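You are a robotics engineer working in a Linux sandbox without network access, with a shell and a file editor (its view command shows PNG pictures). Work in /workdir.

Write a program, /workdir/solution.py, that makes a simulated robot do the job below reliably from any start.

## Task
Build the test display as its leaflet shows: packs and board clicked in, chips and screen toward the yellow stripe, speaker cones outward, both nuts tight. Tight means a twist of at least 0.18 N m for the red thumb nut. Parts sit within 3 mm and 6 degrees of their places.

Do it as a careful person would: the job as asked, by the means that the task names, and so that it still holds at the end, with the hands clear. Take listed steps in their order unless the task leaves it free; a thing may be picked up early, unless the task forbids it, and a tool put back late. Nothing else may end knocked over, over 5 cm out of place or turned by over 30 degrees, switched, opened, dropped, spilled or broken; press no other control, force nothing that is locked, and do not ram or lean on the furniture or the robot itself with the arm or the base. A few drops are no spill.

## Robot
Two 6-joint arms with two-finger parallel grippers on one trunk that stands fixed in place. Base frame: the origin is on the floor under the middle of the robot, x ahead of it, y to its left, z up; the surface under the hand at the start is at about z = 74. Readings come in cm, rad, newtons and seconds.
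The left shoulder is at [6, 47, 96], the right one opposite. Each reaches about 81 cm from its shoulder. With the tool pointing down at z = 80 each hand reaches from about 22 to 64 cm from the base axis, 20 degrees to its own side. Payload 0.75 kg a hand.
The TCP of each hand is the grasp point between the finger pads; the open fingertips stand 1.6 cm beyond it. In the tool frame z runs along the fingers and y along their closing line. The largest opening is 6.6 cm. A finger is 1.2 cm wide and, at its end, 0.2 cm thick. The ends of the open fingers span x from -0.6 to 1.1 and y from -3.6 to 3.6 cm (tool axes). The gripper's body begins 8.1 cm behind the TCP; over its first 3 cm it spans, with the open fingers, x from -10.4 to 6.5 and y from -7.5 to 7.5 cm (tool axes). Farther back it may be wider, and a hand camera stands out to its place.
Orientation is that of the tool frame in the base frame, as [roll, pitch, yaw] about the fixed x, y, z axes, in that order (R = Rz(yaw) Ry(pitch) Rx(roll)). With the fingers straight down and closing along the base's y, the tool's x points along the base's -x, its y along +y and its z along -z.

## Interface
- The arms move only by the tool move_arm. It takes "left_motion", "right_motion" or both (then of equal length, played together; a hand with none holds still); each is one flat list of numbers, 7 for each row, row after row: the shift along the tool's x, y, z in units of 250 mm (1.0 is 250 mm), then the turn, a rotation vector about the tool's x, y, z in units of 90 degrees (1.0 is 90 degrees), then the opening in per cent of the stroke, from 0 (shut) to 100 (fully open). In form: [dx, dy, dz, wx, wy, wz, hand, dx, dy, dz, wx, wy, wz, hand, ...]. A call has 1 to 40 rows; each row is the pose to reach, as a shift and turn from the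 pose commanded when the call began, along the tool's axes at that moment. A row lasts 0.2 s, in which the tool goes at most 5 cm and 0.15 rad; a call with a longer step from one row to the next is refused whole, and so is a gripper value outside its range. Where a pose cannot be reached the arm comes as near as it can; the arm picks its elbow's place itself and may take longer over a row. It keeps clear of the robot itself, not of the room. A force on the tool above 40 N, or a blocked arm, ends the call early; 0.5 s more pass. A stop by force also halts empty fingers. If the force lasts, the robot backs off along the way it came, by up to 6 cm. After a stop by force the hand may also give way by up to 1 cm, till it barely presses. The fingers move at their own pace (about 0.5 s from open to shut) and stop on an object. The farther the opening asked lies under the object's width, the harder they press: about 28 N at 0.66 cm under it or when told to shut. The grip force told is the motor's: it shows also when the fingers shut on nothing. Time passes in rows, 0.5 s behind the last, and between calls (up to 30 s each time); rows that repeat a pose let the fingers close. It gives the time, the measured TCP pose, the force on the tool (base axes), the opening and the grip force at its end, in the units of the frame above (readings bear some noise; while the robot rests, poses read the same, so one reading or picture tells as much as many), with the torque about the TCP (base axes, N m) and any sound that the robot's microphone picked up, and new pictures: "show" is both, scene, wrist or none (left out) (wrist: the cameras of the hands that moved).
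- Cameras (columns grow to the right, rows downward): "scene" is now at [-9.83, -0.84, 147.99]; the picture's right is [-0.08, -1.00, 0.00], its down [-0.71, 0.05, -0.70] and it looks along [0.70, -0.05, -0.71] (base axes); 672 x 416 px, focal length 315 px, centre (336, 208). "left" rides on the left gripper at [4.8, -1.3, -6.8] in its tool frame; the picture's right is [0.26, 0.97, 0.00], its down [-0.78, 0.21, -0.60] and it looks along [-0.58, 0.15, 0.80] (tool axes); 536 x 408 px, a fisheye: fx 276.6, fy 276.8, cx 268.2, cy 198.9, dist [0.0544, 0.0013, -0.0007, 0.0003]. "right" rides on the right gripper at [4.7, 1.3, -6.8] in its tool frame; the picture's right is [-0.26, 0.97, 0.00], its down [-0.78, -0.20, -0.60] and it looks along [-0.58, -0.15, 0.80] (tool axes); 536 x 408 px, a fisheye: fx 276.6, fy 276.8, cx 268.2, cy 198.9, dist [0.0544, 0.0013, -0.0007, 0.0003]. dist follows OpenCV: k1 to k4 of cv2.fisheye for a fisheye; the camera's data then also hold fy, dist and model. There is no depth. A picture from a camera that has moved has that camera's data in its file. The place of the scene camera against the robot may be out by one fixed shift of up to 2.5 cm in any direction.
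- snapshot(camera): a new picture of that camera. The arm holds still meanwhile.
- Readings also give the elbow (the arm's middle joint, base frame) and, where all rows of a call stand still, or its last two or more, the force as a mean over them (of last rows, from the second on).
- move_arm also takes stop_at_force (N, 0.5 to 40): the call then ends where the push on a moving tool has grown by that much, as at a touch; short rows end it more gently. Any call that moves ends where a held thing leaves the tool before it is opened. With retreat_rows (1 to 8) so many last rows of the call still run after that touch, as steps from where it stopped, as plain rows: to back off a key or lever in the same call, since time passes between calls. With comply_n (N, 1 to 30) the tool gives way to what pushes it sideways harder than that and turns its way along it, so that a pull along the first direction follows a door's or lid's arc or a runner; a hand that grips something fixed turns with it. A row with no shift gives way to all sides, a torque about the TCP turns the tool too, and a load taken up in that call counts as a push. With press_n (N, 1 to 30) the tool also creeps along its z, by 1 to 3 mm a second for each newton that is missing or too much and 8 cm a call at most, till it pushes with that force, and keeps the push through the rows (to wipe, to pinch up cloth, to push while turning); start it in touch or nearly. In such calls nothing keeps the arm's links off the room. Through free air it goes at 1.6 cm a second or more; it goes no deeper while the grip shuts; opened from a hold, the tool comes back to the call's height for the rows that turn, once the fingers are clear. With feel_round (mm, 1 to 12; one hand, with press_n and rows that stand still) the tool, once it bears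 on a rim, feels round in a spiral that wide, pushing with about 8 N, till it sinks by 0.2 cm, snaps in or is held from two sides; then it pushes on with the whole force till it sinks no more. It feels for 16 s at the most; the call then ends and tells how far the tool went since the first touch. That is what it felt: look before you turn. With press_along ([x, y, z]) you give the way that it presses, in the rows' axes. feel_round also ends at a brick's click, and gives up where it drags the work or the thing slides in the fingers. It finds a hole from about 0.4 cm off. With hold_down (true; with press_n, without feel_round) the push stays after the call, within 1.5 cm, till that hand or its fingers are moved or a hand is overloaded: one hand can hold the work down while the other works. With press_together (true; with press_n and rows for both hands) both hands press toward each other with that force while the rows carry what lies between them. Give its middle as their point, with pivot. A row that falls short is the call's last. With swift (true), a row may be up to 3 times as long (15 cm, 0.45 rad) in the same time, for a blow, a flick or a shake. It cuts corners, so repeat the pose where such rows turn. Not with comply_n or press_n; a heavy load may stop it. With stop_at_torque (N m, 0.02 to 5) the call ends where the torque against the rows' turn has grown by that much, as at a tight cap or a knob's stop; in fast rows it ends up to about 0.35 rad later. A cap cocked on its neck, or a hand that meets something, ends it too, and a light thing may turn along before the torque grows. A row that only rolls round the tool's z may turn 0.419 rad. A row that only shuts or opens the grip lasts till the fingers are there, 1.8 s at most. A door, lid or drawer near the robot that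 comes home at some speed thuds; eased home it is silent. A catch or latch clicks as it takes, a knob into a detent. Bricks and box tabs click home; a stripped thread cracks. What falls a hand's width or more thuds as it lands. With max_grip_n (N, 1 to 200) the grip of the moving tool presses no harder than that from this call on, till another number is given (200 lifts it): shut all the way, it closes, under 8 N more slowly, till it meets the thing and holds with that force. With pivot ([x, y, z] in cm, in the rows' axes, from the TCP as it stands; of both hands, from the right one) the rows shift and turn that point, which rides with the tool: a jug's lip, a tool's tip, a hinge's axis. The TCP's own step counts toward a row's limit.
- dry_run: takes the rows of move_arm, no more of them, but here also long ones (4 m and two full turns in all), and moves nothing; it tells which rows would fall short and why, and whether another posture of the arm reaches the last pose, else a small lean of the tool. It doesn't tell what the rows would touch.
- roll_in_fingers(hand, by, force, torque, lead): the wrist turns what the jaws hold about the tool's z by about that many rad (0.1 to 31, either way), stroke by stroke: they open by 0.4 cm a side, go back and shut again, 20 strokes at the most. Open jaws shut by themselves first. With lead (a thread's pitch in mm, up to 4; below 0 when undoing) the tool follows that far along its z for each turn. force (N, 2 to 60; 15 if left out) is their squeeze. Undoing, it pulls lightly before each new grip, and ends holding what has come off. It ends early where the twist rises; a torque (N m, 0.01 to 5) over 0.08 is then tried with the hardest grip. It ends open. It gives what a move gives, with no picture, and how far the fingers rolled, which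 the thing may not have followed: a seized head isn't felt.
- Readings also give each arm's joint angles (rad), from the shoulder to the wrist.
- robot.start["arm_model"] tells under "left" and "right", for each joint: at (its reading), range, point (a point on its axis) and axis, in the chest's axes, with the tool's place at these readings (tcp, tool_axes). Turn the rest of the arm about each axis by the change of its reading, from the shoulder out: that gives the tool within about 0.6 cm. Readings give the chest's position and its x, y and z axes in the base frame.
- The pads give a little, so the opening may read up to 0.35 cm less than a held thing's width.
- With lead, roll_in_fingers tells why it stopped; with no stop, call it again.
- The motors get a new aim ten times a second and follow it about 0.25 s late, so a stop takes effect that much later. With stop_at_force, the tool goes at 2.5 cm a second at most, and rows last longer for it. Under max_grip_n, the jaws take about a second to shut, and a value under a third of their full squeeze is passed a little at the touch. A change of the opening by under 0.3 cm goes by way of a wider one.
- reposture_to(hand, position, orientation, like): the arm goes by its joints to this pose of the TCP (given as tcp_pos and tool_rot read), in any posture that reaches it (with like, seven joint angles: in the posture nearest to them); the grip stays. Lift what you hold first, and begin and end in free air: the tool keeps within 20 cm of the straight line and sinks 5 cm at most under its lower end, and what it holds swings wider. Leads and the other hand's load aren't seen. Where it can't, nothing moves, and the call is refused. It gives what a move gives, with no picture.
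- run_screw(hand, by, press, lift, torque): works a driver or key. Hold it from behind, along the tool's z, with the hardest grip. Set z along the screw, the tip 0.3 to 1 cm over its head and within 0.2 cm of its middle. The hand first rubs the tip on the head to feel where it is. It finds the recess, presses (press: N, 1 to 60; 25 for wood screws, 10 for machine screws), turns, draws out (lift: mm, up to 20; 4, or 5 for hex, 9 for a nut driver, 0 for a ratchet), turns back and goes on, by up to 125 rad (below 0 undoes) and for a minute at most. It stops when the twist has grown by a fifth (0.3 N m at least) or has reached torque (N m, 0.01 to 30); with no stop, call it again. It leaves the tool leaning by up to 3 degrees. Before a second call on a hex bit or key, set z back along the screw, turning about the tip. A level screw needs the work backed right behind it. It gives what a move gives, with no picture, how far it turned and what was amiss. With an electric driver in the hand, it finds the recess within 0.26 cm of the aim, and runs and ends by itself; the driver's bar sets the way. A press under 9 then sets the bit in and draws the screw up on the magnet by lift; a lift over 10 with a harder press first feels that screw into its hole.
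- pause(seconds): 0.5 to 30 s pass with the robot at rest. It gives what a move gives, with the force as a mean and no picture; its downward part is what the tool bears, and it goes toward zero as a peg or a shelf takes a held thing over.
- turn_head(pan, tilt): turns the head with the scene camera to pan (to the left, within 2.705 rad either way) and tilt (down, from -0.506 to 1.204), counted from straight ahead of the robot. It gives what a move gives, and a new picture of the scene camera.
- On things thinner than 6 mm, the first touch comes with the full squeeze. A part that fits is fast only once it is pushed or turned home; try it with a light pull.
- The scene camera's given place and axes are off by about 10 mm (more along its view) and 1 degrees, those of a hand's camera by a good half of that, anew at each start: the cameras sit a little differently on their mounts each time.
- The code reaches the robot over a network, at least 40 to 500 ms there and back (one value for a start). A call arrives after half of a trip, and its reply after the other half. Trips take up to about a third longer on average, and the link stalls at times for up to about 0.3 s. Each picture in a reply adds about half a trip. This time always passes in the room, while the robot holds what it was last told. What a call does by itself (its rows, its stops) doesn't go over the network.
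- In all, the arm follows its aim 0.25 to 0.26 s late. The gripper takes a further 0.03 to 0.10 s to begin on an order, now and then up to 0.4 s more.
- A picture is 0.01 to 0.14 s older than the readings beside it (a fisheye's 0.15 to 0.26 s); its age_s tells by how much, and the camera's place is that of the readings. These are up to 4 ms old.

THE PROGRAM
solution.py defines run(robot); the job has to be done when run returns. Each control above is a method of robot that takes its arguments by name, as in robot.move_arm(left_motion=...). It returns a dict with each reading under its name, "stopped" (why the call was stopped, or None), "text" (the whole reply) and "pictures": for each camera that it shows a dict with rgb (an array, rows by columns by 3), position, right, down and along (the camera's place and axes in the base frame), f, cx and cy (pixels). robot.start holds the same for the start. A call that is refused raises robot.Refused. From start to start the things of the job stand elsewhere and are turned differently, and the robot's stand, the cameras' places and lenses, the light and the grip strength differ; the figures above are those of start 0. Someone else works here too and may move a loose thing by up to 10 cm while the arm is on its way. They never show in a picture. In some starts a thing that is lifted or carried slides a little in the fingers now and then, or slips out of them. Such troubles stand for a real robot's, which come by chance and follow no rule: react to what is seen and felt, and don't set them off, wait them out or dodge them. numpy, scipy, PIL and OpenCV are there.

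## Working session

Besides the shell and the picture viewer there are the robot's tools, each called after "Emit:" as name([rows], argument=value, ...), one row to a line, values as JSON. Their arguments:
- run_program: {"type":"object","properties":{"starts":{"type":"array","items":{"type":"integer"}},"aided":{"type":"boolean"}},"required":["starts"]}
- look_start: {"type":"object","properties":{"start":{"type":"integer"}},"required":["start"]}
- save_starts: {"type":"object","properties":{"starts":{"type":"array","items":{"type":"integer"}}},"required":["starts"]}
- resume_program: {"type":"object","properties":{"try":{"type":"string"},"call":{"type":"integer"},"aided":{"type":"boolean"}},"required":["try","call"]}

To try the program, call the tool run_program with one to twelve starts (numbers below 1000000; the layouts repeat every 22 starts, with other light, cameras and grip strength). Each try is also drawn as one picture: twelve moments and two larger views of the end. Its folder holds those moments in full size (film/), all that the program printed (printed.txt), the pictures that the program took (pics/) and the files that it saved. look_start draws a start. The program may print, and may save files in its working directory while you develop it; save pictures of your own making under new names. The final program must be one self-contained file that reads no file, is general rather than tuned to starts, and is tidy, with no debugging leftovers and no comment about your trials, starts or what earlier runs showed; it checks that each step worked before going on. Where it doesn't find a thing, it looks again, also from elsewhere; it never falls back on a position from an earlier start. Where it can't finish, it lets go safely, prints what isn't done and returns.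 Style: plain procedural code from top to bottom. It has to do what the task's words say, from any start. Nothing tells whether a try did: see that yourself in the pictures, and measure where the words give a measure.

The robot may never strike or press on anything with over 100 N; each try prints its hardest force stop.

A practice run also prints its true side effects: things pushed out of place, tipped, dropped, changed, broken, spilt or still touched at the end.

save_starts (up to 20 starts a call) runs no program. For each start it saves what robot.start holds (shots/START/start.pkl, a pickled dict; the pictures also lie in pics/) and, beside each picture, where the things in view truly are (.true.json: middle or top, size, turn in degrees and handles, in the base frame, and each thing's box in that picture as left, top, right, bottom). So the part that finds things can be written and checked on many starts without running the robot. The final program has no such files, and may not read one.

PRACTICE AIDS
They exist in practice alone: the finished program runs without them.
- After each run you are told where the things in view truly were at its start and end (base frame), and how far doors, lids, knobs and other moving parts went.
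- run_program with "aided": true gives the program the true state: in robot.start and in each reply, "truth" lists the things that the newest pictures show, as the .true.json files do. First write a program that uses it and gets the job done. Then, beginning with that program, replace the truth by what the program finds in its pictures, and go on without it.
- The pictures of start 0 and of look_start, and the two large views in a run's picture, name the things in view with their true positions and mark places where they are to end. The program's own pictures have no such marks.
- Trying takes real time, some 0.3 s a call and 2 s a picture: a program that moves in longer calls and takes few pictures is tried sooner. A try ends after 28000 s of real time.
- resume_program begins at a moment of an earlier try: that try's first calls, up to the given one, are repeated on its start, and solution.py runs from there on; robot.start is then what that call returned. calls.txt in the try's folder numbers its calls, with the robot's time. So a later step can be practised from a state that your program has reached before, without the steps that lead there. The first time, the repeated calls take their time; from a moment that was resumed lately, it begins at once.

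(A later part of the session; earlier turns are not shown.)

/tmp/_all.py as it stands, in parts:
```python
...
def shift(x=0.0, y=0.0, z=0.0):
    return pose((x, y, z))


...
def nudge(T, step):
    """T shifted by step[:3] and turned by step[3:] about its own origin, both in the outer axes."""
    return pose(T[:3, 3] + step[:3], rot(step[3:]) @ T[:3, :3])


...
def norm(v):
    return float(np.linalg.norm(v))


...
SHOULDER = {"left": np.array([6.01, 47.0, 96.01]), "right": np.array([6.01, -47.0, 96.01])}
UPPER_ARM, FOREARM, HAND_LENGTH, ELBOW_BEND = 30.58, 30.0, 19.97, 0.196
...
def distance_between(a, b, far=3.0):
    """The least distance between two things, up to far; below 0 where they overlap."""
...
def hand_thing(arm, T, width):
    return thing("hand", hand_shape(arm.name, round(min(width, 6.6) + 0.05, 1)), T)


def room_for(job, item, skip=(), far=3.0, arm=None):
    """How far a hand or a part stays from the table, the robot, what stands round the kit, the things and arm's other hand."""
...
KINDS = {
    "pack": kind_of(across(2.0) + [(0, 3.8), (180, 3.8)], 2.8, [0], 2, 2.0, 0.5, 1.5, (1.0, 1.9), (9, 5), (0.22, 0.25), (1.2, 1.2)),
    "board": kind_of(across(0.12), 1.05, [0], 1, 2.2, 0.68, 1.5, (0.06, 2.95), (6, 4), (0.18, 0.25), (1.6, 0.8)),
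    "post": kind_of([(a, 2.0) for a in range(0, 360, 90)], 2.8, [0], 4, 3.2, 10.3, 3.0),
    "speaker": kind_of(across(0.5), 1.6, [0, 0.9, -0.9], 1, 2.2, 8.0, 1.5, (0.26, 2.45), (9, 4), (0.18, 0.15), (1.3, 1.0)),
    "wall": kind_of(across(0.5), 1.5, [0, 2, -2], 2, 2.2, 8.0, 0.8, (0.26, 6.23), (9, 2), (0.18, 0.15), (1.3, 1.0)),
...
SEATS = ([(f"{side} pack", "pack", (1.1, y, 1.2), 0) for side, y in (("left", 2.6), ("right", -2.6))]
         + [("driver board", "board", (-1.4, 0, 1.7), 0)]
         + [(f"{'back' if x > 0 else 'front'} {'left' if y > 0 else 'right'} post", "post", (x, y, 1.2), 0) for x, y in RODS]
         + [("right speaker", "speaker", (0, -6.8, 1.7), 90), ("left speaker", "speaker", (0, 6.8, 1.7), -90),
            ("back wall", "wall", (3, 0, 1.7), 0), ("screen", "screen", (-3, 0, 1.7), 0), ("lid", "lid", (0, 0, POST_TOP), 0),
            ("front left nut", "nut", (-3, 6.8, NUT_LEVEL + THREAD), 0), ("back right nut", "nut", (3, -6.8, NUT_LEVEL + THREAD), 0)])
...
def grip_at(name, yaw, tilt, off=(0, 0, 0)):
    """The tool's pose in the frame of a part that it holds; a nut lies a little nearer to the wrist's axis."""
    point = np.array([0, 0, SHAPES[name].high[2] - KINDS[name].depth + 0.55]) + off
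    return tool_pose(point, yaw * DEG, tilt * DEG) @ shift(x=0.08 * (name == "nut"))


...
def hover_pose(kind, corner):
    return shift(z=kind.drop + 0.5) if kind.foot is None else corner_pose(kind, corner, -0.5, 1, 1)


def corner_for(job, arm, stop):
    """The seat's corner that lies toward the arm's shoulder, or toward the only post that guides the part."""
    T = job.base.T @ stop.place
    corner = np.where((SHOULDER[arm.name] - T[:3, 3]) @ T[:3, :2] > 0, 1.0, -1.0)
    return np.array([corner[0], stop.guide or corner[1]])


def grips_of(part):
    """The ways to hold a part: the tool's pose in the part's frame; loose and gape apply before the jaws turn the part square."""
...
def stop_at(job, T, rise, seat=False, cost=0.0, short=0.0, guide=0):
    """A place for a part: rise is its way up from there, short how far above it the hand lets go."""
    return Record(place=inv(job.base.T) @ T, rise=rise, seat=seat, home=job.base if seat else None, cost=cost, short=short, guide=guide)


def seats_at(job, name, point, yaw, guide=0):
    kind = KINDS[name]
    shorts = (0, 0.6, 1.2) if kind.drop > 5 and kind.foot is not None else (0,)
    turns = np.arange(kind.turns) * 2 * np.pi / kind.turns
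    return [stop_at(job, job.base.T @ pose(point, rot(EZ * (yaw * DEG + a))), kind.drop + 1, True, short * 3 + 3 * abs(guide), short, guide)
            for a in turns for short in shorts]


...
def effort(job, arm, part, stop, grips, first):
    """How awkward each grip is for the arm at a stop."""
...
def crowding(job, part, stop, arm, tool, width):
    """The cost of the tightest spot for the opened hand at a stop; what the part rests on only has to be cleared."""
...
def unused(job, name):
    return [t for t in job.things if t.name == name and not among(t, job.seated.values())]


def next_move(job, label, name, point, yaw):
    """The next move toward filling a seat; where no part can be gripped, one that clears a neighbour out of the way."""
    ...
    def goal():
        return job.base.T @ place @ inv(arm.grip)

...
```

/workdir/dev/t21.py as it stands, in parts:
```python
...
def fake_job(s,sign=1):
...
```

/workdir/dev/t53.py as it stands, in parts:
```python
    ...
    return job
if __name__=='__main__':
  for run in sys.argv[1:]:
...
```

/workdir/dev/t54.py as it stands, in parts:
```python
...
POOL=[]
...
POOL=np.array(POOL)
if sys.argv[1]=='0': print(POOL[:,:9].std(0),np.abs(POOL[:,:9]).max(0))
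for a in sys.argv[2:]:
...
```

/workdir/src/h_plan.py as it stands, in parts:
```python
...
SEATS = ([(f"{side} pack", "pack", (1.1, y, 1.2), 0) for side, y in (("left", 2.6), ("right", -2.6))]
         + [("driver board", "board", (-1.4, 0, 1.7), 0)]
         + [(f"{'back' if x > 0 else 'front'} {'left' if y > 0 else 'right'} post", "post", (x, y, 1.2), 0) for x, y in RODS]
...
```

```bash
cd /workdir; cat > dev/t55.py <<'E'
src=open('/workdir/dev/t54.py').read(); exec(src[:src.index("if sys.argv[1]=='0'")])
def upto(s,k,stop,verbose=True):
    dice=np.random.default_rng(s*100+k); job=fake_job(s,1 if k%2 else -1)
    for arm in job.arms.values(): arm.errors=POOL[dice.integers(len(POOL))]*dice.choice([-1.15,1.15])
    for t in job.things:
        if t.name in('pack','nut','lid'): t.T=nudge(t.T,dice.normal(size=6)*[.1,.1,0,0,0,.02])
    for label,name,point,yaw in SEATS:
        if label==stop: return job
        for j in range(7):
            m=next_move(job,label,name,point,yaw)
            if not m: print('NONE',label); return job
            t=m.part; a=t.T[:3,3].round(1); t.T=job.base.T@m.goal.place; t.home=m.goal.home
            if verbose and (name in('pack','nut') ): print(label,t.name,a,t.T[:3,3].round(1),m.arm.name,m.grip.tilt,round(m.cost,1))
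            if m.last: break
        job.seated[label]=t
if __name__=='__main__':
    job=upto(18,0,'x'); print([(t.T[:3,3].round(1)) for t in unused(job,'nut')],job.base.T[:3,3],job.arms['right'].errors[:9].round(2))
    part=unused(job,'nut')[0]; start=stop_at(job,part.T,2); arm=job.arms['right']; G=grips_of(part); e=effort(job,arm,part,start,G,True)
    rows=[]
    for g,c in zip(G,e):
        if c<np.inf:
            hand=hand_thing(arm,part.T@g.T,3.2); rows.append((round(crowding(job,part,start,arm,g.T,2.5),1),round(c,1),int(g.tilt),min((round(distance_between(hand,t),2),t.name) for t in job.things if t is not part),round(room_for(job,hand,job.things),2)))
    print(len(rows)); rows.sort(key=lambda r:(r[0],-min(r[3][0],r[4])))
    for r in rows[:10]: print(r)
    job=upto(16,2,'driver board',False); part=unused(job,'board')[0]; print(part.T[:3,3],job.base.T[:3,3],[a.errors[:9].round(2) for a in job.arms.values()])
    start=stop_at(job,part.T,2.2); G=grips_of(part); seat=seats_at(job,'board',(-1.4,0,1.7),0)[0]
    for arm in job.arms.values():
        e=effort(job,arm,part,start,G,True); f=effort(job,arm,part,seat,G,False)
        print(arm.name,[(int(g.tilt),round(a,1),round(b,1),round(crowding(job,part,start,arm,g.T,g.width),1),round(crowding(job,part,seat,arm,g.T,g.width),1)) for g,a,b in zip(G,e,f) if min(a,b)<np.inf and abs(g.tilt)>30])
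E
python3 dev/t55.py | sed 's/np.float64//g'
```

```text
left pack pack [ 31.5 -36.9  74.6] [ 36.6 -11.9  75.2] right 7 6.1
right pack nut [ 28.1 -28.6  74.6] [24.9 -6.5 74. ] right 7 -1.1
right pack pack [ 32.2 -30.9  75.5] [ 28.2 -25.6  75.6] right -90 17.7
right pack pack [ 28.2 -25.6  75.6] [ 28.8 -28.8  74.6] right 50 12.6
right pack pack [ 28.8 -28.8  74.6] [ 36.6 -17.1  75.2] right -7 4.1
front left nut nut [ 27.1 -35.9  74.6] [32.5 -7.7 84.7] right 0 5.2
NONE back right nut
[array([24.9, -6.5, 74. ])] [ 35.5 -14.5  74. ] [ 0.02  0.   -0.   -0.04 -0.02  0.03  0.12  0.17  0.16]
204
(inf, (0.2), 0, ((0.07), 'nut'), (0.39))
(inf, (0.2), 7, ((-0.47), 'lid'), 0.11)
(inf, (0.3), 14, ((-0.83), 'nut'), (0.26))
(inf, (0.1), -7, ((-0.63), 'nut'), -0.95)
(inf, (0.2), -7, ((1.14), 'post'), -0.95)
(inf, (0.2), 0, ((0.41), 'nut'), -0.96)
(inf, (0.3), 0, ((-0.34), 'lid'), -0.96)
(inf, (0.2), -7, ((-0.77), 'lid'), -1.0)
(inf, (0.2), 7, ((-0.6), 'lid'), -1.01)
(inf, (0.3), 7, ((-1.01), 'lid'), (0.32))
[45.3  11.61 74.7 ] [45.5 -9.5 74. ] [array([-0.02,  0.  ,  0.  ,  0.03, -0.01, -0.05, -0.92,  0.18,  0.19]), array([ 0.02,  0.  , -0.  , -0.04, -0.02,  0.03,  0.12,  0.17,  0.16])]
left [(-35, (1.0), (inf), 0.0, (3.1)), (-42, (1.3), (3.7), 0.0, inf), (-50, (1.6), (4.4), (0.0), inf), (35, (0.9), (inf), 0.0, inf), (42, (1.3), (3.7), 0.0, inf), (50, (1.8), (4.3), 0.0, inf)]
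right [(35, (inf), (2.3), 0.0, (2.2)), (42, (inf), (3.2), 0.0, inf), (-35, (inf), (2.2), inf, (2.9)), (-42, (inf), (3.0), inf, inf)]
```

```bash
cd /workdir; grep -h "plan board" runs/0*_start{16,38,60,10,32,54,4,48,70}/trace.txt 2>/dev/null | cut -d' ' -f4- | tr '\n' ';'; echo; cat v/t54a.txt v/t54b.txt | awk 'NF>2 && $1!=4'; cat v/t54a.txt v/t54b.txt | wc -l
cat > dev/t56.py <<'E'
src=open('/workdir/dev/t55.py').read(); exec(src[:src.rindex("if __name__")])
job=upto(16,2,'driver board',False); part=unused(job,'board')[0]
start=stop_at(job,part.T,2.2); seat=seats_at(job,'board',(-1.4,0,1.7),0)[0]; arm=job.arms['left']; T=job.base.T@seat.place
for yaw,sg in ((90,1),(270,-1),(90,-1),(270,1)):
  for tilt in (28,31,35,38,42,46):
    o=[]
    for aside in (-2.5,-1.2,0,1.2,2.5,3.4):
        g=grip_at('board',yaw,tilt*sg,(0,aside,0))
        P=[T,shift(z=1.5)@T@hover_pose(KINDS['board'],corner_for(job,arm,seat))]
        d=max(norm((p@g)[:3,3]-(p@g)[:3,2]*HAND_LENGTH-SHOULDER['left']-arm.errors[6:9]) for p in P)
        hand=hand_thing(arm,shift(z=.0)@T@g,.52)
        o.append('%5.1f/%5.2f'%(d,room_for(job,hand,[part],1.5)))
    if d<63: print(yaw,tilt*sg,*o)
E
python3 dev/t56.py
```

```text
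board 14.45 [('left', -35, 0.12, 0.0, 0)];board 11.43 [('left', -35, 0.12, 0.0, 0)];board 7.09 [('left', 21, 0.12, 0.0, 0)];board 7.13 [('left', 21, 0.12, 0.0, 0)];board 4.38 [('left', 7, 0.12, 0.0, 0)];board 4.38 [('left', 7, 0.12, 0.0, 0)];
10 0 lid R42(18)
16 2 boar NONE!!|wall L50(11)
18 0 pack [nut]R7>R-90>R50>R-7(0)|nut NONE!! stroke 76 lean 0
18 5 pack [nut]R0>R75>R58>R-7(0)|nut NONE!! stroke 76 lean 0
3 0 pack NONE!!
3 1 pack [nut]R7>R-90>R-50>R0(0)
3 2 pack NONE!!
103
90 -28  62.8/ 0.39  61.8/ 0.51  60.8/ 0.38  59.9/ 0.16  59.0/-0.73  58.3/-1.02
90 -31  62.0/ 0.36  61.0/ 0.42  60.1/ 0.36  59.2/-0.19  58.2/-1.02  57.6/-1.04
90 -35  61.0/ 0.25  60.0/ 0.31  59.1/ 0.26  58.2/-0.65  57.3/-1.11  56.6/-1.07
90 -38  60.3/ 0.22  59.4/ 0.22  58.5/-0.10  57.6/-1.00  56.6/-1.11  56.0/-1.08
90 -42  59.5/ 0.18  58.5/ 0.16  57.6/-0.59  56.7/-1.09  55.8/-1.11  55.2/-1.09
90 -46  58.7/-0.03  57.7/-0.19  56.9/-1.06  56.0/-1.10  55.1/-1.11  54.4/-1.09
270 28  63.3/ 0.02  62.2/-0.30  61.3/ 0.26  60.4/ 0.05  59.4/-0.96  58.7/-0.84
270 31  62.5/-0.40  61.5/-0.58  60.5/ 0.04  59.6/-0.27  58.7/-1.01  58.0/-0.87
270 35  61.5/-0.97  60.5/-0.91  59.6/-0.22  58.7/-0.70  57.7/-1.02  57.0/-1.02
270 38  60.8/-1.42  59.8/-1.11  58.9/-0.16  58.0/-1.03  57.0/-0.97  56.4/-1.08
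270 42  59.9/-1.42  58.9/-0.82  58.0/-0.46  57.1/-1.05  56.2/-1.11  55.5/-1.09
270 46  59.0/-1.42  58.1/-0.78  57.2/-0.91  56.3/-1.09  55.4/-1.11  54.8/-1.09
```

```bash
cd /workdir; pgrep -af t54.py; wc -l v/t54a.txt v/t54b.txt; awk 'NF>2' v/t54a.txt v/t54b.txt | head -60; wc -l src/*
```

```text
 66 v/t54a.txt
 39 v/t54b.txt
105 total
4 0 nut R-14(35) stroke 33 lean 22
4 1 nut R14(35) stroke 32 lean 22
4 2 nut R-14(34) stroke 28 lean 16
4 3 nut R14(35) stroke 32 lean 22
4 4 nut R-14(34) stroke 34 lean 22
4 5 nut R-14(35) stroke 32 lean 22
10 0 lid R42(18)
16 2 boar NONE!!|wall L50(11)
18 0 pack [nut]R7>R-90>R50>R-7(0)|nut NONE!! stroke 76 lean 0
18 5 pack [nut]R0>R75>R58>R-7(0)|nut NONE!! stroke 76 lean 0
3 0 pack NONE!!
3 1 pack [nut]R7>R-90>R-50>R0(0)
3 2 pack NONE!!
3 4 pack NONE!!
      0 src/__pycache__
    131 src/a_geom.py
    121 src/b_solid.py
    127 src/c_parts.py
    255 src/d_vision.py
    124 src/e_calib.py
     56 src/f_room.py
    164 src/g_motion.py
    218 src/h_plan.py
    134 src/i_look.py
    260 src/j_find.py
    293 src/k_skills.py
     89 src/l_nuts.py
    142 src/m_job.py
   2114 totalwc: src/__pycache__: Is a directory
```

```bash
cd /workdir; cat src/h_plan.py; cat src/m_job.py
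```

```text
# ----------------------------------------------------------------------------------------------
# Planning: which hand takes a part how, so that it can also put it in
# ----------------------------------------------------------------------------------------------
# ways: (turn of the tool about the part in degrees, width gripped); depth: of the fingertips under the top;
# asides: how far from the middle it may be held; turns: how many seatings look the same; draw: lift out of
# its holder; drop: way down into its seat; wiggle: degrees. For those that go in corner first, each along x
# and y: foot: half size; lean: degrees; inset: of the low corner as it dips in; pull: newtons that draw it
# into the seat's corner
def kind_of(ways, depth, asides, turns, draw, drop, wiggle, foot=None, lean=(0, 0), inset=(0, 0), pull=(0, 0)):
    return Record(ways=ways, depth=depth, asides=asides, turns=turns, draw=draw, drop=drop, wiggle=wiggle,
                  foot=foot and np.array(foot), lean=np.array(lean), inset=np.array(inset), pull=np.array(pull))


def across(width):
    return [(90, width), (270, width)]


KINDS = {
    "pack": kind_of(across(2.0) + [(0, 3.8), (180, 3.8)], 2.8, [0], 2, 2.0, 0.5, 1.5, (1.0, 1.9), (9, 5), (0.22, 0.25), (1.2, 1.2)),
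    "board": kind_of(across(0.12), 1.05, [0], 1, 2.2, 0.68, 1.5, (0.06, 2.95), (6, 4), (0.18, 0.25), (1.6, 0.8)),
    "post": kind_of([(a, 2.0) for a in range(0, 360, 90)], 2.8, [0], 4, 3.2, 10.3, 3.0),
    "speaker": kind_of(across(0.5), 1.6, [0, 0.9, -0.9], 1, 2.2, 8.0, 1.5, (0.26, 2.45), (9, 4), (0.18, 0.15), (1.3, 1.0)),
    "wall": kind_of(across(0.5), 1.5, [0, 2, -2], 2, 2.2, 8.0, 0.8, (0.26, 6.23), (9, 2), (0.18, 0.15), (1.3, 1.0)),
    "screen": kind_of(across(0.5), 1.6, [0, 2, -2], 1, 2.2, 8.0, 0.8, (0.26, 6.25), (9, 2), (0.18, 0.15), (1.3, 1.0)),
    "lid": kind_of(across(1.3), 1.4, [0, 1.2, -1.2, 2.2, -2.2, 3, -3], 2, 2.0, 1.8, 0.5),
    "nut": kind_of([(a, 2.5) for a in range(0, 360, 20)], 1.1, [0], 1, 2.0, 0.8, 8.0),
}
# in the leaflet's order: name, kind, place on the base, turn in degrees
SEATS = ([(f"{side} pack", "pack", (1.1, y, 1.2), 0) for side, y in (("left", 2.6), ("right", -2.6))]
         + [("driver board", "board", (-1.4, 0, 1.7), 0)]
         + [(f"{'back' if x > 0 else 'front'} {'left' if y > 0 else 'right'} post", "post", (x, y, 1.2), 0) for x, y in RODS]
         + [("right speaker", "speaker", (0, -6.8, 1.7), 90), ("left speaker", "speaker", (0, 6.8, 1.7), -90),
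            ("back wall", "wall", (3, 0, 1.7), 0), ("screen", "screen", (-3, 0, 1.7), 0), ("lid", "lid", (0, 0, POST_TOP), 0),
            ("front left nut", "nut", (-3, 6.8, NUT_LEVEL + THREAD), 0), ("back right nut", "nut", (3, -6.8, NUT_LEVEL + THREAD), 0)])
CLICKING, TALL = ("pack", "board"), ("pack", "post")
TILTS = np.array([0, 7, -7, 14, -14, 21, -21, 28, -28, 35, -35, 42, -42, 50, -50, 58, -58, 75, -75, 90, -90])
TIPPED_GRIPS = {"pack": [(0, 0, 1.0), (0, 0, 1.6), (0, 0, -1.4), (0, 0, -3.2)], "nut": [(0, 0, 0.3)]}
TRAY_SPOTS = [(x, y, STOCK_LEVEL) for x, y in ((-8.7, -3.5), (-8.7, 0), (-8.7, 3.5), (1.4, -3.5), (1.4, 0), (1.4, 3.5))]
HOP = 4.0  # the cost of setting a part down and taking it anew


def tool_pose(point, yaw, tilt):
    """The tool with its pads at the point, pointing down but for a tilt about its closing line."""
    return pose(point, rot(EZ * yaw) @ rot(EY * -tilt) @ DOWN) @ pose(-PAD)


def grip_at(name, yaw, tilt, off=(0, 0, 0)):
    """The tool's pose in the frame of a part that it holds; a nut lies a little nearer to the wrist's axis."""
    point = np.array([0, 0, SHAPES[name].high[2] - KINDS[name].depth + 0.55]) + off
    return tool_pose(point, yaw * DEG, tilt * DEG) @ shift(x=0.08 * (name == "nut"))


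def corner_pose(kind, corner, depth, inward, leaning, twist=0.0):
    """A part's pose in its seat's frame, leaning on a low corner that lies so deep under the seat's rim."""
    foot, (about_y, about_x) = np.r_[kind.foot * corner, 0], kind.lean * corner * leaning
    place = foot + np.r_[-kind.inset * corner * inward, kind.drop - depth]
    return pose(place, rot(np.array([-about_x, about_y, twist]) * DEG)) @ pose(-foot)


def hover_pose(kind, corner):
    return shift(z=kind.drop + 0.5) if kind.foot is None else corner_pose(kind, corner, -0.5, 1, 1)


def corner_for(job, arm, stop):
    """The seat's corner that lies toward the arm's shoulder, or toward the only post that guides the part."""
    T = job.base.T @ stop.place
    corner = np.where((SHOULDER[arm.name] - T[:3, 3]) @ T[:3, :2] > 0, 1.0, -1.0)
    return np.array([corner[0], stop.guide or corner[1]])


def grips_of(part):
    """The ways to hold a part: the tool's pose in the part's frame; loose and gape apply before the jaws turn the part square."""
    kind, tipped, grips = KINDS[part.name], lean(part.T) > 12 * DEG, []
    twists = (0, 8, -8, 13, -13, 18, -18, 24, -24) if part.name == "lid" else (0,)
    shifts = [(0, aside, 0) for aside in kind.asides] + TIPPED_GRIPS.get(part.name, []) * int(tipped)
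    for (yaw, width), tilt, off, twist in itertools.product(kind.ways, TILTS, shifts, twists):
        if abs(tilt) <= 50 or tipped:
            gape = width + abs(twist) * DEG * (1.6 + 1.8 * np.sin(abs(tilt) * DEG))
            grips.append(Record(T=grip_at(part.name, yaw, tilt, off), loose=grip_at(part.name, yaw + twist, tilt, off),
                                width=width, gape=gape, tilt=tilt, odd=off[2] != 0,
                                cost=0.3 * (width > 3) + norm(off) / 1.5 + (twist / 10) ** 2))
    return grips


def stop_at(job, T, rise, seat=False, cost=0.0, short=0.0, guide=0):
    """A place for a part: rise is its way up from there, short how far above it the hand lets go."""
    return Record(place=inv(job.base.T) @ T, rise=rise, seat=seat, home=job.base if seat else None, cost=cost, short=short, guide=guide)


def seats_at(job, name, point, yaw, guide=0):
    kind = KINDS[name]
    shorts = (0, 0.6, 1.2) if kind.drop > 5 and kind.foot is not None else (0,)
    turns = np.arange(kind.turns) * 2 * np.pi / kind.turns
    return [stop_at(job, job.base.T @ pose(point, rot(EZ * (yaw * DEG + a))), kind.drop + 1, True, short * 3 + 3 * abs(guide), short, guide)
            for a in turns for short in shorts]


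def stations_for(job, part, label=None):
    """Where a part can wait for another grip: a speaker in the posts' free slots, what stands well on the table or the tray."""
    stops = []
    if part.name == "speaker":
        for other, name, point, yaw in SEATS:
            if name == "speaker" and other not in job.seated:
                stops += seats_at(job, name, point, yaw + 180) + seats_at(job, name, point, yaw) * (other != label)
        stops += [stop for side in (1, -1) for stop in seats_at(job, "speaker", (-3, side * 3.8, 1.7), 0, side)]
    if part.name in ("pack", "post", "nut"):
        tips = [0, -np.sign(part.T[2, 0]) * 90] if part.name == "pack" and lean(part.T) > 55 * DEG else [0]
        spots = [*job.spots, *apply(job.tray.T, TRAY_SPOTS)]
        for spot, yaw, tip in itertools.product(spots, range(0, 360, 20), tips):
            R = rot(EZ * yaw * DEG) @ rot(EY * tip * DEG)
            height = -((part.shape.outline - part.shape.middle) @ R[2]).min()
            stops.append(stop_at(job, pose(spot + EZ * height, R) @ pose(-part.shape.middle), 2.0))
    return stops


def effort(job, arm, part, stop, grips, first):
    """How awkward each grip is for the arm at a stop."""
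    T, tools = job.base.T @ stop.place, np.array([grip.loose if first else grip.T for grip in grips])
    poses = [shift(z=stop.short) @ T, shift(z=stop.rise) @ T]
    if stop.seat:
        poses.append(shift(z=1.5) @ T @ hover_pose(KINDS[part.name], corner_for(job, arm, stop)))
    slope = np.arccos(np.clip(-(T @ tools)[:, 2, 2], -1, 1)) / DEG
    askew = (np.abs((T @ tools)[:, 2, 1]) > 0.6) | (np.array([grip.odd for grip in grips]) & stop.seat)
    ease = (2.5 if part.name == "nut" else 25) if stop.seat else 40
    return np.max([strain(arm, P @ tools) for P in poses], 0) + np.where(askew, np.inf, (slope / ease) ** 2)


def cheapest_route(table, tolls, goals):
    """The best chain of (from, grip, to) from stop 0 to one of the last stops, in three moves at the most."""
    spent, chains, best = np.r_[0, np.full(len(table) - 1, np.inf)], [[]] * len(table), (np.inf, None)
    for hop in range(3):
        taking = spent[:, None] + table
        putting = taking.min(0) + tolls + table
        grips, sources = putting.argmin(1), taking.argmin(0)
        spent, chains = putting.min(1) + HOP, [chains[sources[g]] + [(sources[g], g, k)] for k, g in enumerate(grips)]
        last = len(table) - goals + spent[-goals:].argmin()
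        best = min(best, (spent[last], chains[last]), key=lambda b: b[0])
        spent[0] = spent[-goals:] = np.inf
    return best


def crowding(job, part, stop, arm, tool, width):
    """The cost of the tightest spot for the opened hand at a stop; what the part rests on only has to be cleared."""
    T = shift(z=stop.short) @ job.base.T @ stop.place
    hand = hand_thing(arm, T @ tool, width + (0.4 if stop.seat else 0.7))
    over = apply(hand.T, hand.shape.outline)[:, 2].min() - apply(T, part.shape.outline)[:, 2].min()
    hand.T = shift(z=np.clip(0.7 - over, 0, 0.4)) @ hand.T
    room = min(room_for(job, hand, [part], 0.7), over + 0.3 * (over > 0.1))
    return np.inf if room < 0.08 else ((0.7 - room) / 0.25) ** 2


def is_free(job, part, stop):
    return stop.seat or room_for(job, thing(part.name, part.shape, shift(z=1.3) @ job.base.T @ stop.place), [part], 1.5) > 1.2


def refuge(job, move):
    """Where the held part can be left in its present grip: on the easiest station, or else where it came from."""
    stops = [stop for stop in stations_for(job, move.part) if not stop.seat and is_free(job, move.part, stop)]
    costs = np.array([effort(job, move.arm, move.part, stop, [move.grip], False)[0] for stop in stops])
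    fitting = (stops[k] for k in np.argsort(costs)
               if costs[k] + crowding(job, move.part, stops[k], move.arm, move.grip.T, move.grip.width) < np.inf)
    return next(fitting, move.start)


def plan(job, part, stations, goals):
    """The first move of the easiest way to bring a part to one of the goals, or None."""
    kind, grips = KINDS[part.name], grips_of(part)
    start = stop_at(job, part.T, kind.drop + 2.5 if part.home is job.base else kind.draw)
    start.home = part.home
    stops, options = [start, *stations, *goals], list(itertools.product(job.arms.values(), grips))
    table = np.array([np.concatenate([effort(job, arm, part, stop, grips, stop is start) for arm in job.arms.values()])
                      + (stop.cost if stop is start or is_free(job, part, stop) else np.inf) for stop in stops])
    tolls, checked, best = np.array([grip.cost for _, grip in options]), set(), (np.inf, None)
    for patience in itertools.count(0.0, 0.05 if stations else 0.01):
        hope, route = cheapest_route(table, tolls, len(goals))
        if best[0] <= hope + patience:
            break
        for k, g in {(k, g) for source, g, target in route for k in (source, target)} - checked:
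            arm, grip = options[g]
            table[k, g] += crowding(job, part, stops[k], arm, *((grip.T, grip.width) if k else (grip.loose, grip.gape)))
            checked.add((k, g))
        best = min(best, (sum(table[a, g] + tolls[g] + table[b, g] + HOP for a, g, b in route), route), key=lambda b: b[0])
    cost, route = best
    if route is None:
        return None
    trace("plan", part.name, cost, [(options[g][0].name, int(options[g][1].tilt), options[g][1].width, round(options[g][1].cost, 1), stops[k].short) for _, g, k in route])
    arm, grip = options[route[0][1]]
    return Record(part=part, arm=arm, grip=grip, start=start, goal=stops[route[0][2]], last=len(route) == 1, cost=cost)


def unused(job, name):
    return [t for t in job.things if t.name == name and not among(t, job.seated.values())]


def next_move(job, label, name, point, yaw):
    """The next move toward filling a seat; where no part can be gripped, one that clears a neighbour out of the way."""
    def best_move():
        moves = [plan(job, part, stations_for(job, part, label), seats_at(job, name, point, yaw)) for part in parts]
        return min(filter(None, moves), key=lambda move: move.cost, default=None)

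    things, parts = job.things, unused(job, name)
    parts = [part for part in parts if norm(part.T[:3, 3] - apply(job.base.T, point)) < 1.5] or parts
    move = best_move()
    for other in [t for t in unused(job, "post") + unused(job, "nut") if any(0 < norm(middle(t) - middle(p)) < 12 for p in parts)]:
        if move:
            break
        job.things = [t for t in things if t is not other]
        helps = best_move()
        job.things = things
        if helps:
            stations = stations_for(job, other)
            for stop in stations:
                stop.cost = -norm(stop.place[:2, 3] - helps.goal.place[:2, 3]) / 2
            move = plan(job, other, [], stations)
            move = move and Record(**{**vars(move), "last": False})
    return move


# ----------------------------------------------------------------------------------------------
# The job
# ----------------------------------------------------------------------------------------------
def report(label, trouble):
    print(f"{label}: {trouble}")
    trace("TROUBLE", trouble)


def rest_at(job, part, stop):
    part.T, part.home = job.base.T @ stop.place, stop.home


def get_clear(job, move):
    """After trouble: lifts the hand out of the work, with the part if it still has it; tells whether it has."""
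    arm, part = move.arm, move.part
    park(job, other_arm(job, arm))
    if arm.held and arm.width < max(move.grip.width - 0.5, 0.02):
        arm.held = job.part = None
        aways = [norm((job.base.T @ stop.place - part.T)[:2, 3]) for stop in (move.start, move.goal)]
        if min(aways) < 2 or part.name not in TINTS:
            rest_at(job, part, move.start if aways[0] < aways[1] else move.goal)
    if not arm.held:
        set_fingers(job, arm, max(move.grip.width + 0.9, arm.width))
    lowest = part.T[2, 3] if arm.held else tool_of(arm)[2, 3] - 2
    glide(job, arm, shift(z=max(TABLE_TOP + ROD_TOP + 1 - lowest, 1.5)) @ tool_of(arm), step=0.6)
    return bool(arm.held)


def deliver(job, move):
    """Puts the held part in its seat or on its station, after finding the base anew if that fails."""
    for attempt in range(3):
        try:
            if move.goal.seat:
                return put_in(job, move)
            return require(set_down(job, move.arm, move.goal.place), f"the {move.part.name} does not stand")
        except RuntimeError as trouble:
            if attempt == 2 or not get_clear(job, move):
                raise
            report(move.part.name, trouble)
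            park(job, move.arm)
            require(find_carrier(job, job.base), "the base is lost")


def carry_out(job, move):
    """Takes a part and puts it in a seat or on a station; tells whether it is seen to sit there."""
    arm, part = move.arm, move.part
    take(job, move)
    deliver(job, move)
    let_go(job, arm, move.grip.width)
    part.home = move.goal.home
    return sits_right(job, arm, part, move.goal.place) or (move.goal.seat and part.name in CLICKING and has_clicked(job))


def put_away(job, move):
    """Leaves the held part on a station, or else where it came from."""
    arm, part, kind, stop = move.arm, move.part, KINDS[move.part.name], refuge(job, move)
    try:
        if stop.home and kind.foot is not None:
            seat, corner = stop.place @ shift(z=(0.8 - kind.drop) * (stop.home is not job.base)), corner_for(job, arm, stop)
            bring(job, arm, seat @ hover_pose(kind, corner))
            any(enter_by_corner(job, arm, seat, corner) for attempt in range(3))
        else:
            set_down(job, arm, stop.place)
    except RuntimeError as trouble:
        report(part.name, trouble)
        T = job.base.T @ stop.place @ inv(arm.grip)
        travel(job, arm, shift(z=stop.rise) @ T)
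        glide(job, arm, T, step=0.4)
    let_go(job, arm, move.grip.width)
    rest_at(job, part, stop)


def fill_seat(job, label, name, point, yaw):
    """Tells whether the part got into its seat."""
    for attempt in range(9):
        if is_missing(job, name):
            find_loose(job, [name], job.base.T[:3, 3])
        move = next_move(job, label, name, point, yaw)
        if not move:
            report(label, f"no way to take a {name}")
            for part in unused(job, name):
                find_again(job, part)
            continue
        job.move = move
        trace("MOVE", label, move.part.name, move.arm.name, move.grip.tilt, move.last)
        try:
            if carry_out(job, move) and move.last:
                job.seated[label] = move.part
                return True
        except RuntimeError as trouble:
            report(label, trouble)
            if get_clear(job, move):
                put_away(job, move)
            find_again(job, move.part)
    return False


def tighten(job, label):
    """Tells whether the nut got tight."""
    for attempt in range(3):
        try:
            if screw_down(job, job.seated[label]):
                return True
        except RuntimeError as trouble:
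            report(label, trouble)
            find_carrier(job, job.base)
    return False


def build(job):
    for label, name, point, yaw in SEATS:
        if label not in job.seated and not fill_seat(job, label, name, point, yaw):
            return
        if label not in job.done and (name != "nut" or tighten(job, label)):
            job.done.append(label)
        checkpoint(job, label)


def wind_up(job):
    """Puts down what is still held, takes the hands away and tells what is not done."""
    for arm in sorted(job.arms.values(), key=lambda arm: not arm.held):
        try:
            if arm.held and get_clear(job, job.move):
                put_away(job, job.move)
            park(job, arm)
        except (RuntimeError, job.robot.Refused) as trouble:
            report(f"{arm.name} hand", trouble)
    missing = [label for label, *_ in SEATS if label not in job.done]
    print("Not done: " + ", ".join(missing) if missing else "The display is built.")


def run(robot):
    job = make_job(robot)
    try:
        require(survey(job), "the kit was not found")
        checkpoint(job, "surveyed")
        build(job)
    except (RuntimeError, ValueError, robot.Refused) as trouble:
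        report("Giving up", trouble)
    wind_up(job)
```

```bash
cd /workdir; cat dev/t54.py; cat dev/t55.py; cat dev/t21.py; grep -n "^3 " v/t21a.txt v/t21b.txt; cat v/t54b.txt | awk '{print}' | tr '\n' ';'
```

```text
"""plans under real arm errors: t54.py samples layouts..."""
src=open('/workdir/dev/t21.py').read(); exec(src[:src.index("if __name__")])
POOL=[]
for d in sorted(glob.glob('runs/0[12][780]_start*')):
    if d[5:8] not in ('017','018','020'): continue
    job,_=pickle.load(open(sorted(glob.glob(d+'/state_*.pkl'))[3],'rb')); s=int(d.split('start')[1])%22
    true=[t for t in seed(s) if t.name=='base'][0].T[:3,3]; off=job.base.T[:3,3]-true
    for a in job.arms.values():
        e=a.errors.copy(); e[6:9]-=off*[1,1,0]; e[15:]=0; POOL.append(e)
POOL=np.array(POOL)
if sys.argv[1]=='0': print(POOL[:,:9].std(0),np.abs(POOL[:,:9]).max(0))
for a in sys.argv[2:]:
  for k in range(int(sys.argv[1])):
    s=int(a); dice=np.random.default_rng(s*100+k); job=fake_job(s,1 if k%2 else -1); out=[]; t0=time.time()
    for arm in job.arms.values(): arm.errors=POOL[dice.integers(len(POOL))]*dice.choice([-1.15,1.15])
    for t in job.things:
        if t.name in('pack','nut','lid'): t.T=nudge(t.T,dice.normal(size=6)*[.1,.1,0,0,0,.02])
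    for label,name,point,yaw in SEATS:
        o=name[:4]+' '; worst=0
        for j in range(7):
            m=next_move(job,label,name,point,yaw)
            if not m: o+='NONE!!'; worst=99; t=(unused(job,name)+[thing(name,SHAPES[name],np.eye(4))])[0]; t.T=job.base.T@pose(point,rot(EZ*yaw*DEG)); break
            t=m.part; g=m.grip; t.T=job.base.T@m.goal.place; t.home=m.goal.home; worst=max(worst,m.cost if m.last else 0)
            o+='%s%s%d'%('' if t.name==name else '['+t.name+']',m.arm.name[0].upper(),g.tilt)
            if m.last: o+='(%.0f)'%(m.cost-4); break
            o+='>'
        else: o+='LOOP!!'; worst=99
        job.seated[label]=t
        if name=='nut':
            st=[stroke_for(job,arm,t) for arm in job.arms.values()]; b=max(st,key=len); le=lean(b[0]@pose(R=DOWN))/DEG if b else -1
            o+=' stroke %d lean %d'%(len(b),le); worst=max(worst,99*(len(b)<25 or le>10))
        if worst>15 or o.count('>')>2: out.append(o)
    print(a,k,'|'.join(out),flush=True)
src=open('/workdir/dev/t54.py').read(); exec(src[:src.index("if sys.argv[1]=='0'")])
def upto(s,k,stop,verbose=True):
    dice=np.random.default_rng(s*100+k); job=fake_job(s,1 if k%2 else -1)
    for arm in job.arms.values(): arm.errors=POOL[dice.integers(len(POOL))]*dice.choice([-1.15,1.15])
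    for t in job.things:
        if t.name in('pack','nut','lid'): t.T=nudge(t.T,dice.normal(size=6)*[.1,.1,0,0,0,.02])
    for label,name,point,yaw in SEATS:
        if label==stop: return job
        for j in range(7):
            m=next_move(job,label,name,point,yaw)
            if not m: print('NONE',label); return job
            t=m.part; a=t.T[:3,3].round(1); t.T=job.base.T@m.goal.place; t.home=m.goal.home
            if verbose and (name in('pack','nut') ): print(label,t.name,a,t.T[:3,3].round(1),m.arm.name,m.grip.tilt,round(m.cost,1))
            if m.last: break
        job.seated[label]=t
if __name__=='__main__':
    job=upto(18,0,'x'); print([(t.T[:3,3].round(1)) for t in unused(job,'nut')],job.base.T[:3,3],job.arms['right'].errors[:9].round(2))
    part=unused(job,'nut')[0]; start=stop_at(job,part.T,2); arm=job.arms['right']; G=grips_of(part); e=effort(job,arm,part,start,G,True)
    rows=[]
    for g,c in zip(G,e):
        if c<np.inf:
            hand=hand_thing(arm,part.T@g.T,3.2); rows.append((round(crowding(job,part,start,arm,g.T,2.5),1),round(c,1),int(g.tilt),min((round(distance_between(hand,t),2),t.name) for t in job.things if t is not part),round(room_for(job,hand,job.things),2)))
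    print(len(rows)); rows.sort(key=lambda r:(r[0],-min(r[3][0],r[4])))
    for r in rows[:10]: print(r)
    job=upto(16,2,'driver board',False); part=unused(job,'board')[0]; print(part.T[:3,3],job.base.T[:3,3],[a.errors[:9].round(2) for a in job.arms.values()])
    start=stop_at(job,part.T,2.2); G=grips_of(part); seat=seats_at(job,'board',(-1.4,0,1.7),0)[0]
    for arm in job.arms.values():
        e=effort(job,arm,part,start,G,True); f=effort(job,arm,part,seat,G,False)
        print(arm.name,[(int(g.tilt),round(a,1),round(b,1),round(crowding(job,part,start,arm,g.T,g.width),1),round(crowding(job,part,seat,arm,g.T,g.width),1)) for g,a,b in zip(G,e,f) if min(a,b)<np.inf and abs(g.tilt)>30])
exec(open('/workdir/dev/lib.py').read())
sh=open('/workdir/dev/shim.py').read(); exec(sh[sh.index('NAMES ='):].replace('def seed','import json\ndef seed'))
LOG=[]
def trace(*a): LOG.append(a)
def fake_job(s,sign=1):
    st,tr=shot(s); job=make_job(Record(start=st)); job.things=seed(s); get=lambda n:[t for t in job.things if t.name==n]
    job.base=get('base')[0]; job.back=job.base.T[0,3]+22; job.side=job.base.T[1,3]+33
    for t in job.things:
        if t.tilt>10:
            m=middle(t); t.T=pose(m,t.T[:3,:3]@rot(EY*t.tilt*DEG*sign))@pose(-t.shape.middle)
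            alt=thing(t.name,t.shape,pose(m,rot(EZ*heading(t.T))@rot(-EY*t.tilt*DEG*sign))@pose(-t.shape.middle))
            if t.name=='pack' and t.tilt<60 and alt.T[0,2]>t.T[0,2]: t.T=alt.T
    b=job.base.T[:3,3]; job.spots=[np.array([b[0]-10.6,b[1]+y,74]) for y in(-12,-8,-4,0,4,8,12)]+[np.array([b[0]-8.8,b[1]+y,74]) for y in(-4,0,4)]; job.tray=get('tray')[0]
    return job
if __name__=='__main__':
  for a in sys.argv[1:]:
    s=abs(int(a)); job=fake_job(s,-1 if a[0]=='-' else 1); t0=time.time(); out=[]
    for label,name,point,yaw in SEATS:
        o=name[:4]+' '
        for k in range(6):
            m=next_move(job,label,name,point,yaw)
            if not m: o+='NONE!!'; t=([t for t in job.things if t.name==name and not among(t,job.seated.values())]+[thing(name,SHAPES[name],np.eye(4))])[0]; t.T=job.base.T@pose(point,rot(EZ*yaw*DEG)); break
            t=m.part; g=m.grip; t.T=job.base.T@m.goal.place; t.home=job.base if m.goal.seat else None
            o+='%s%s%d%s%s%s%s'%('' if t.name==name else '['+t.name+']',m.arm.name[0].upper(),g.tilt,'w' if g.width>3 else '','+%.1f'%g.cost if g.cost>.3 else '','s%.1f'%m.goal.short if m.goal.short else '','g' if m.goal.guide else '')
            if m.last: o+='(%.0f)'%(m.cost-4); break
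            o+='>'
        out.append(o); job.seated[label]=t
    print(a,'|'.join(out),'%.0fs'%(time.time()-t0),flush=True)
v/t21a.txt:4:3 pack R0(0)|pack [nut]R7>R-90w+1.4>R50w>R0(0)|boar L-28(4)|post R14(1)|post R0(0)|post R7(0)|post R0(0)|spea L21>R14(1)|spea L21(4)|wall L-42(6)|scre L28(5)|lid R-14(1)|nut R0(0)|nut R0(1) 19s
1 0 ;1 1 ;1 2 ;1 3 ;1 4 ;1 5 ;2 0 ;2 1 ;2 2 ;2 3 ;2 4 ;2 5 ;5 0 ;5 1 ;5 2 ;5 3 ;5 4 ;5 5 ;7 0 ;7 1 ;7 2 ;7 3 ;7 4 ;7 5 ;9 0 ;9 1 ;9 2 ;9 3 ;9 4 ;9 5 ;11 0 ;11 1 ;11 2 ;11 3 ;11 4 ;11 5 ;12 0 ;12 1 ;12 2 ;
```

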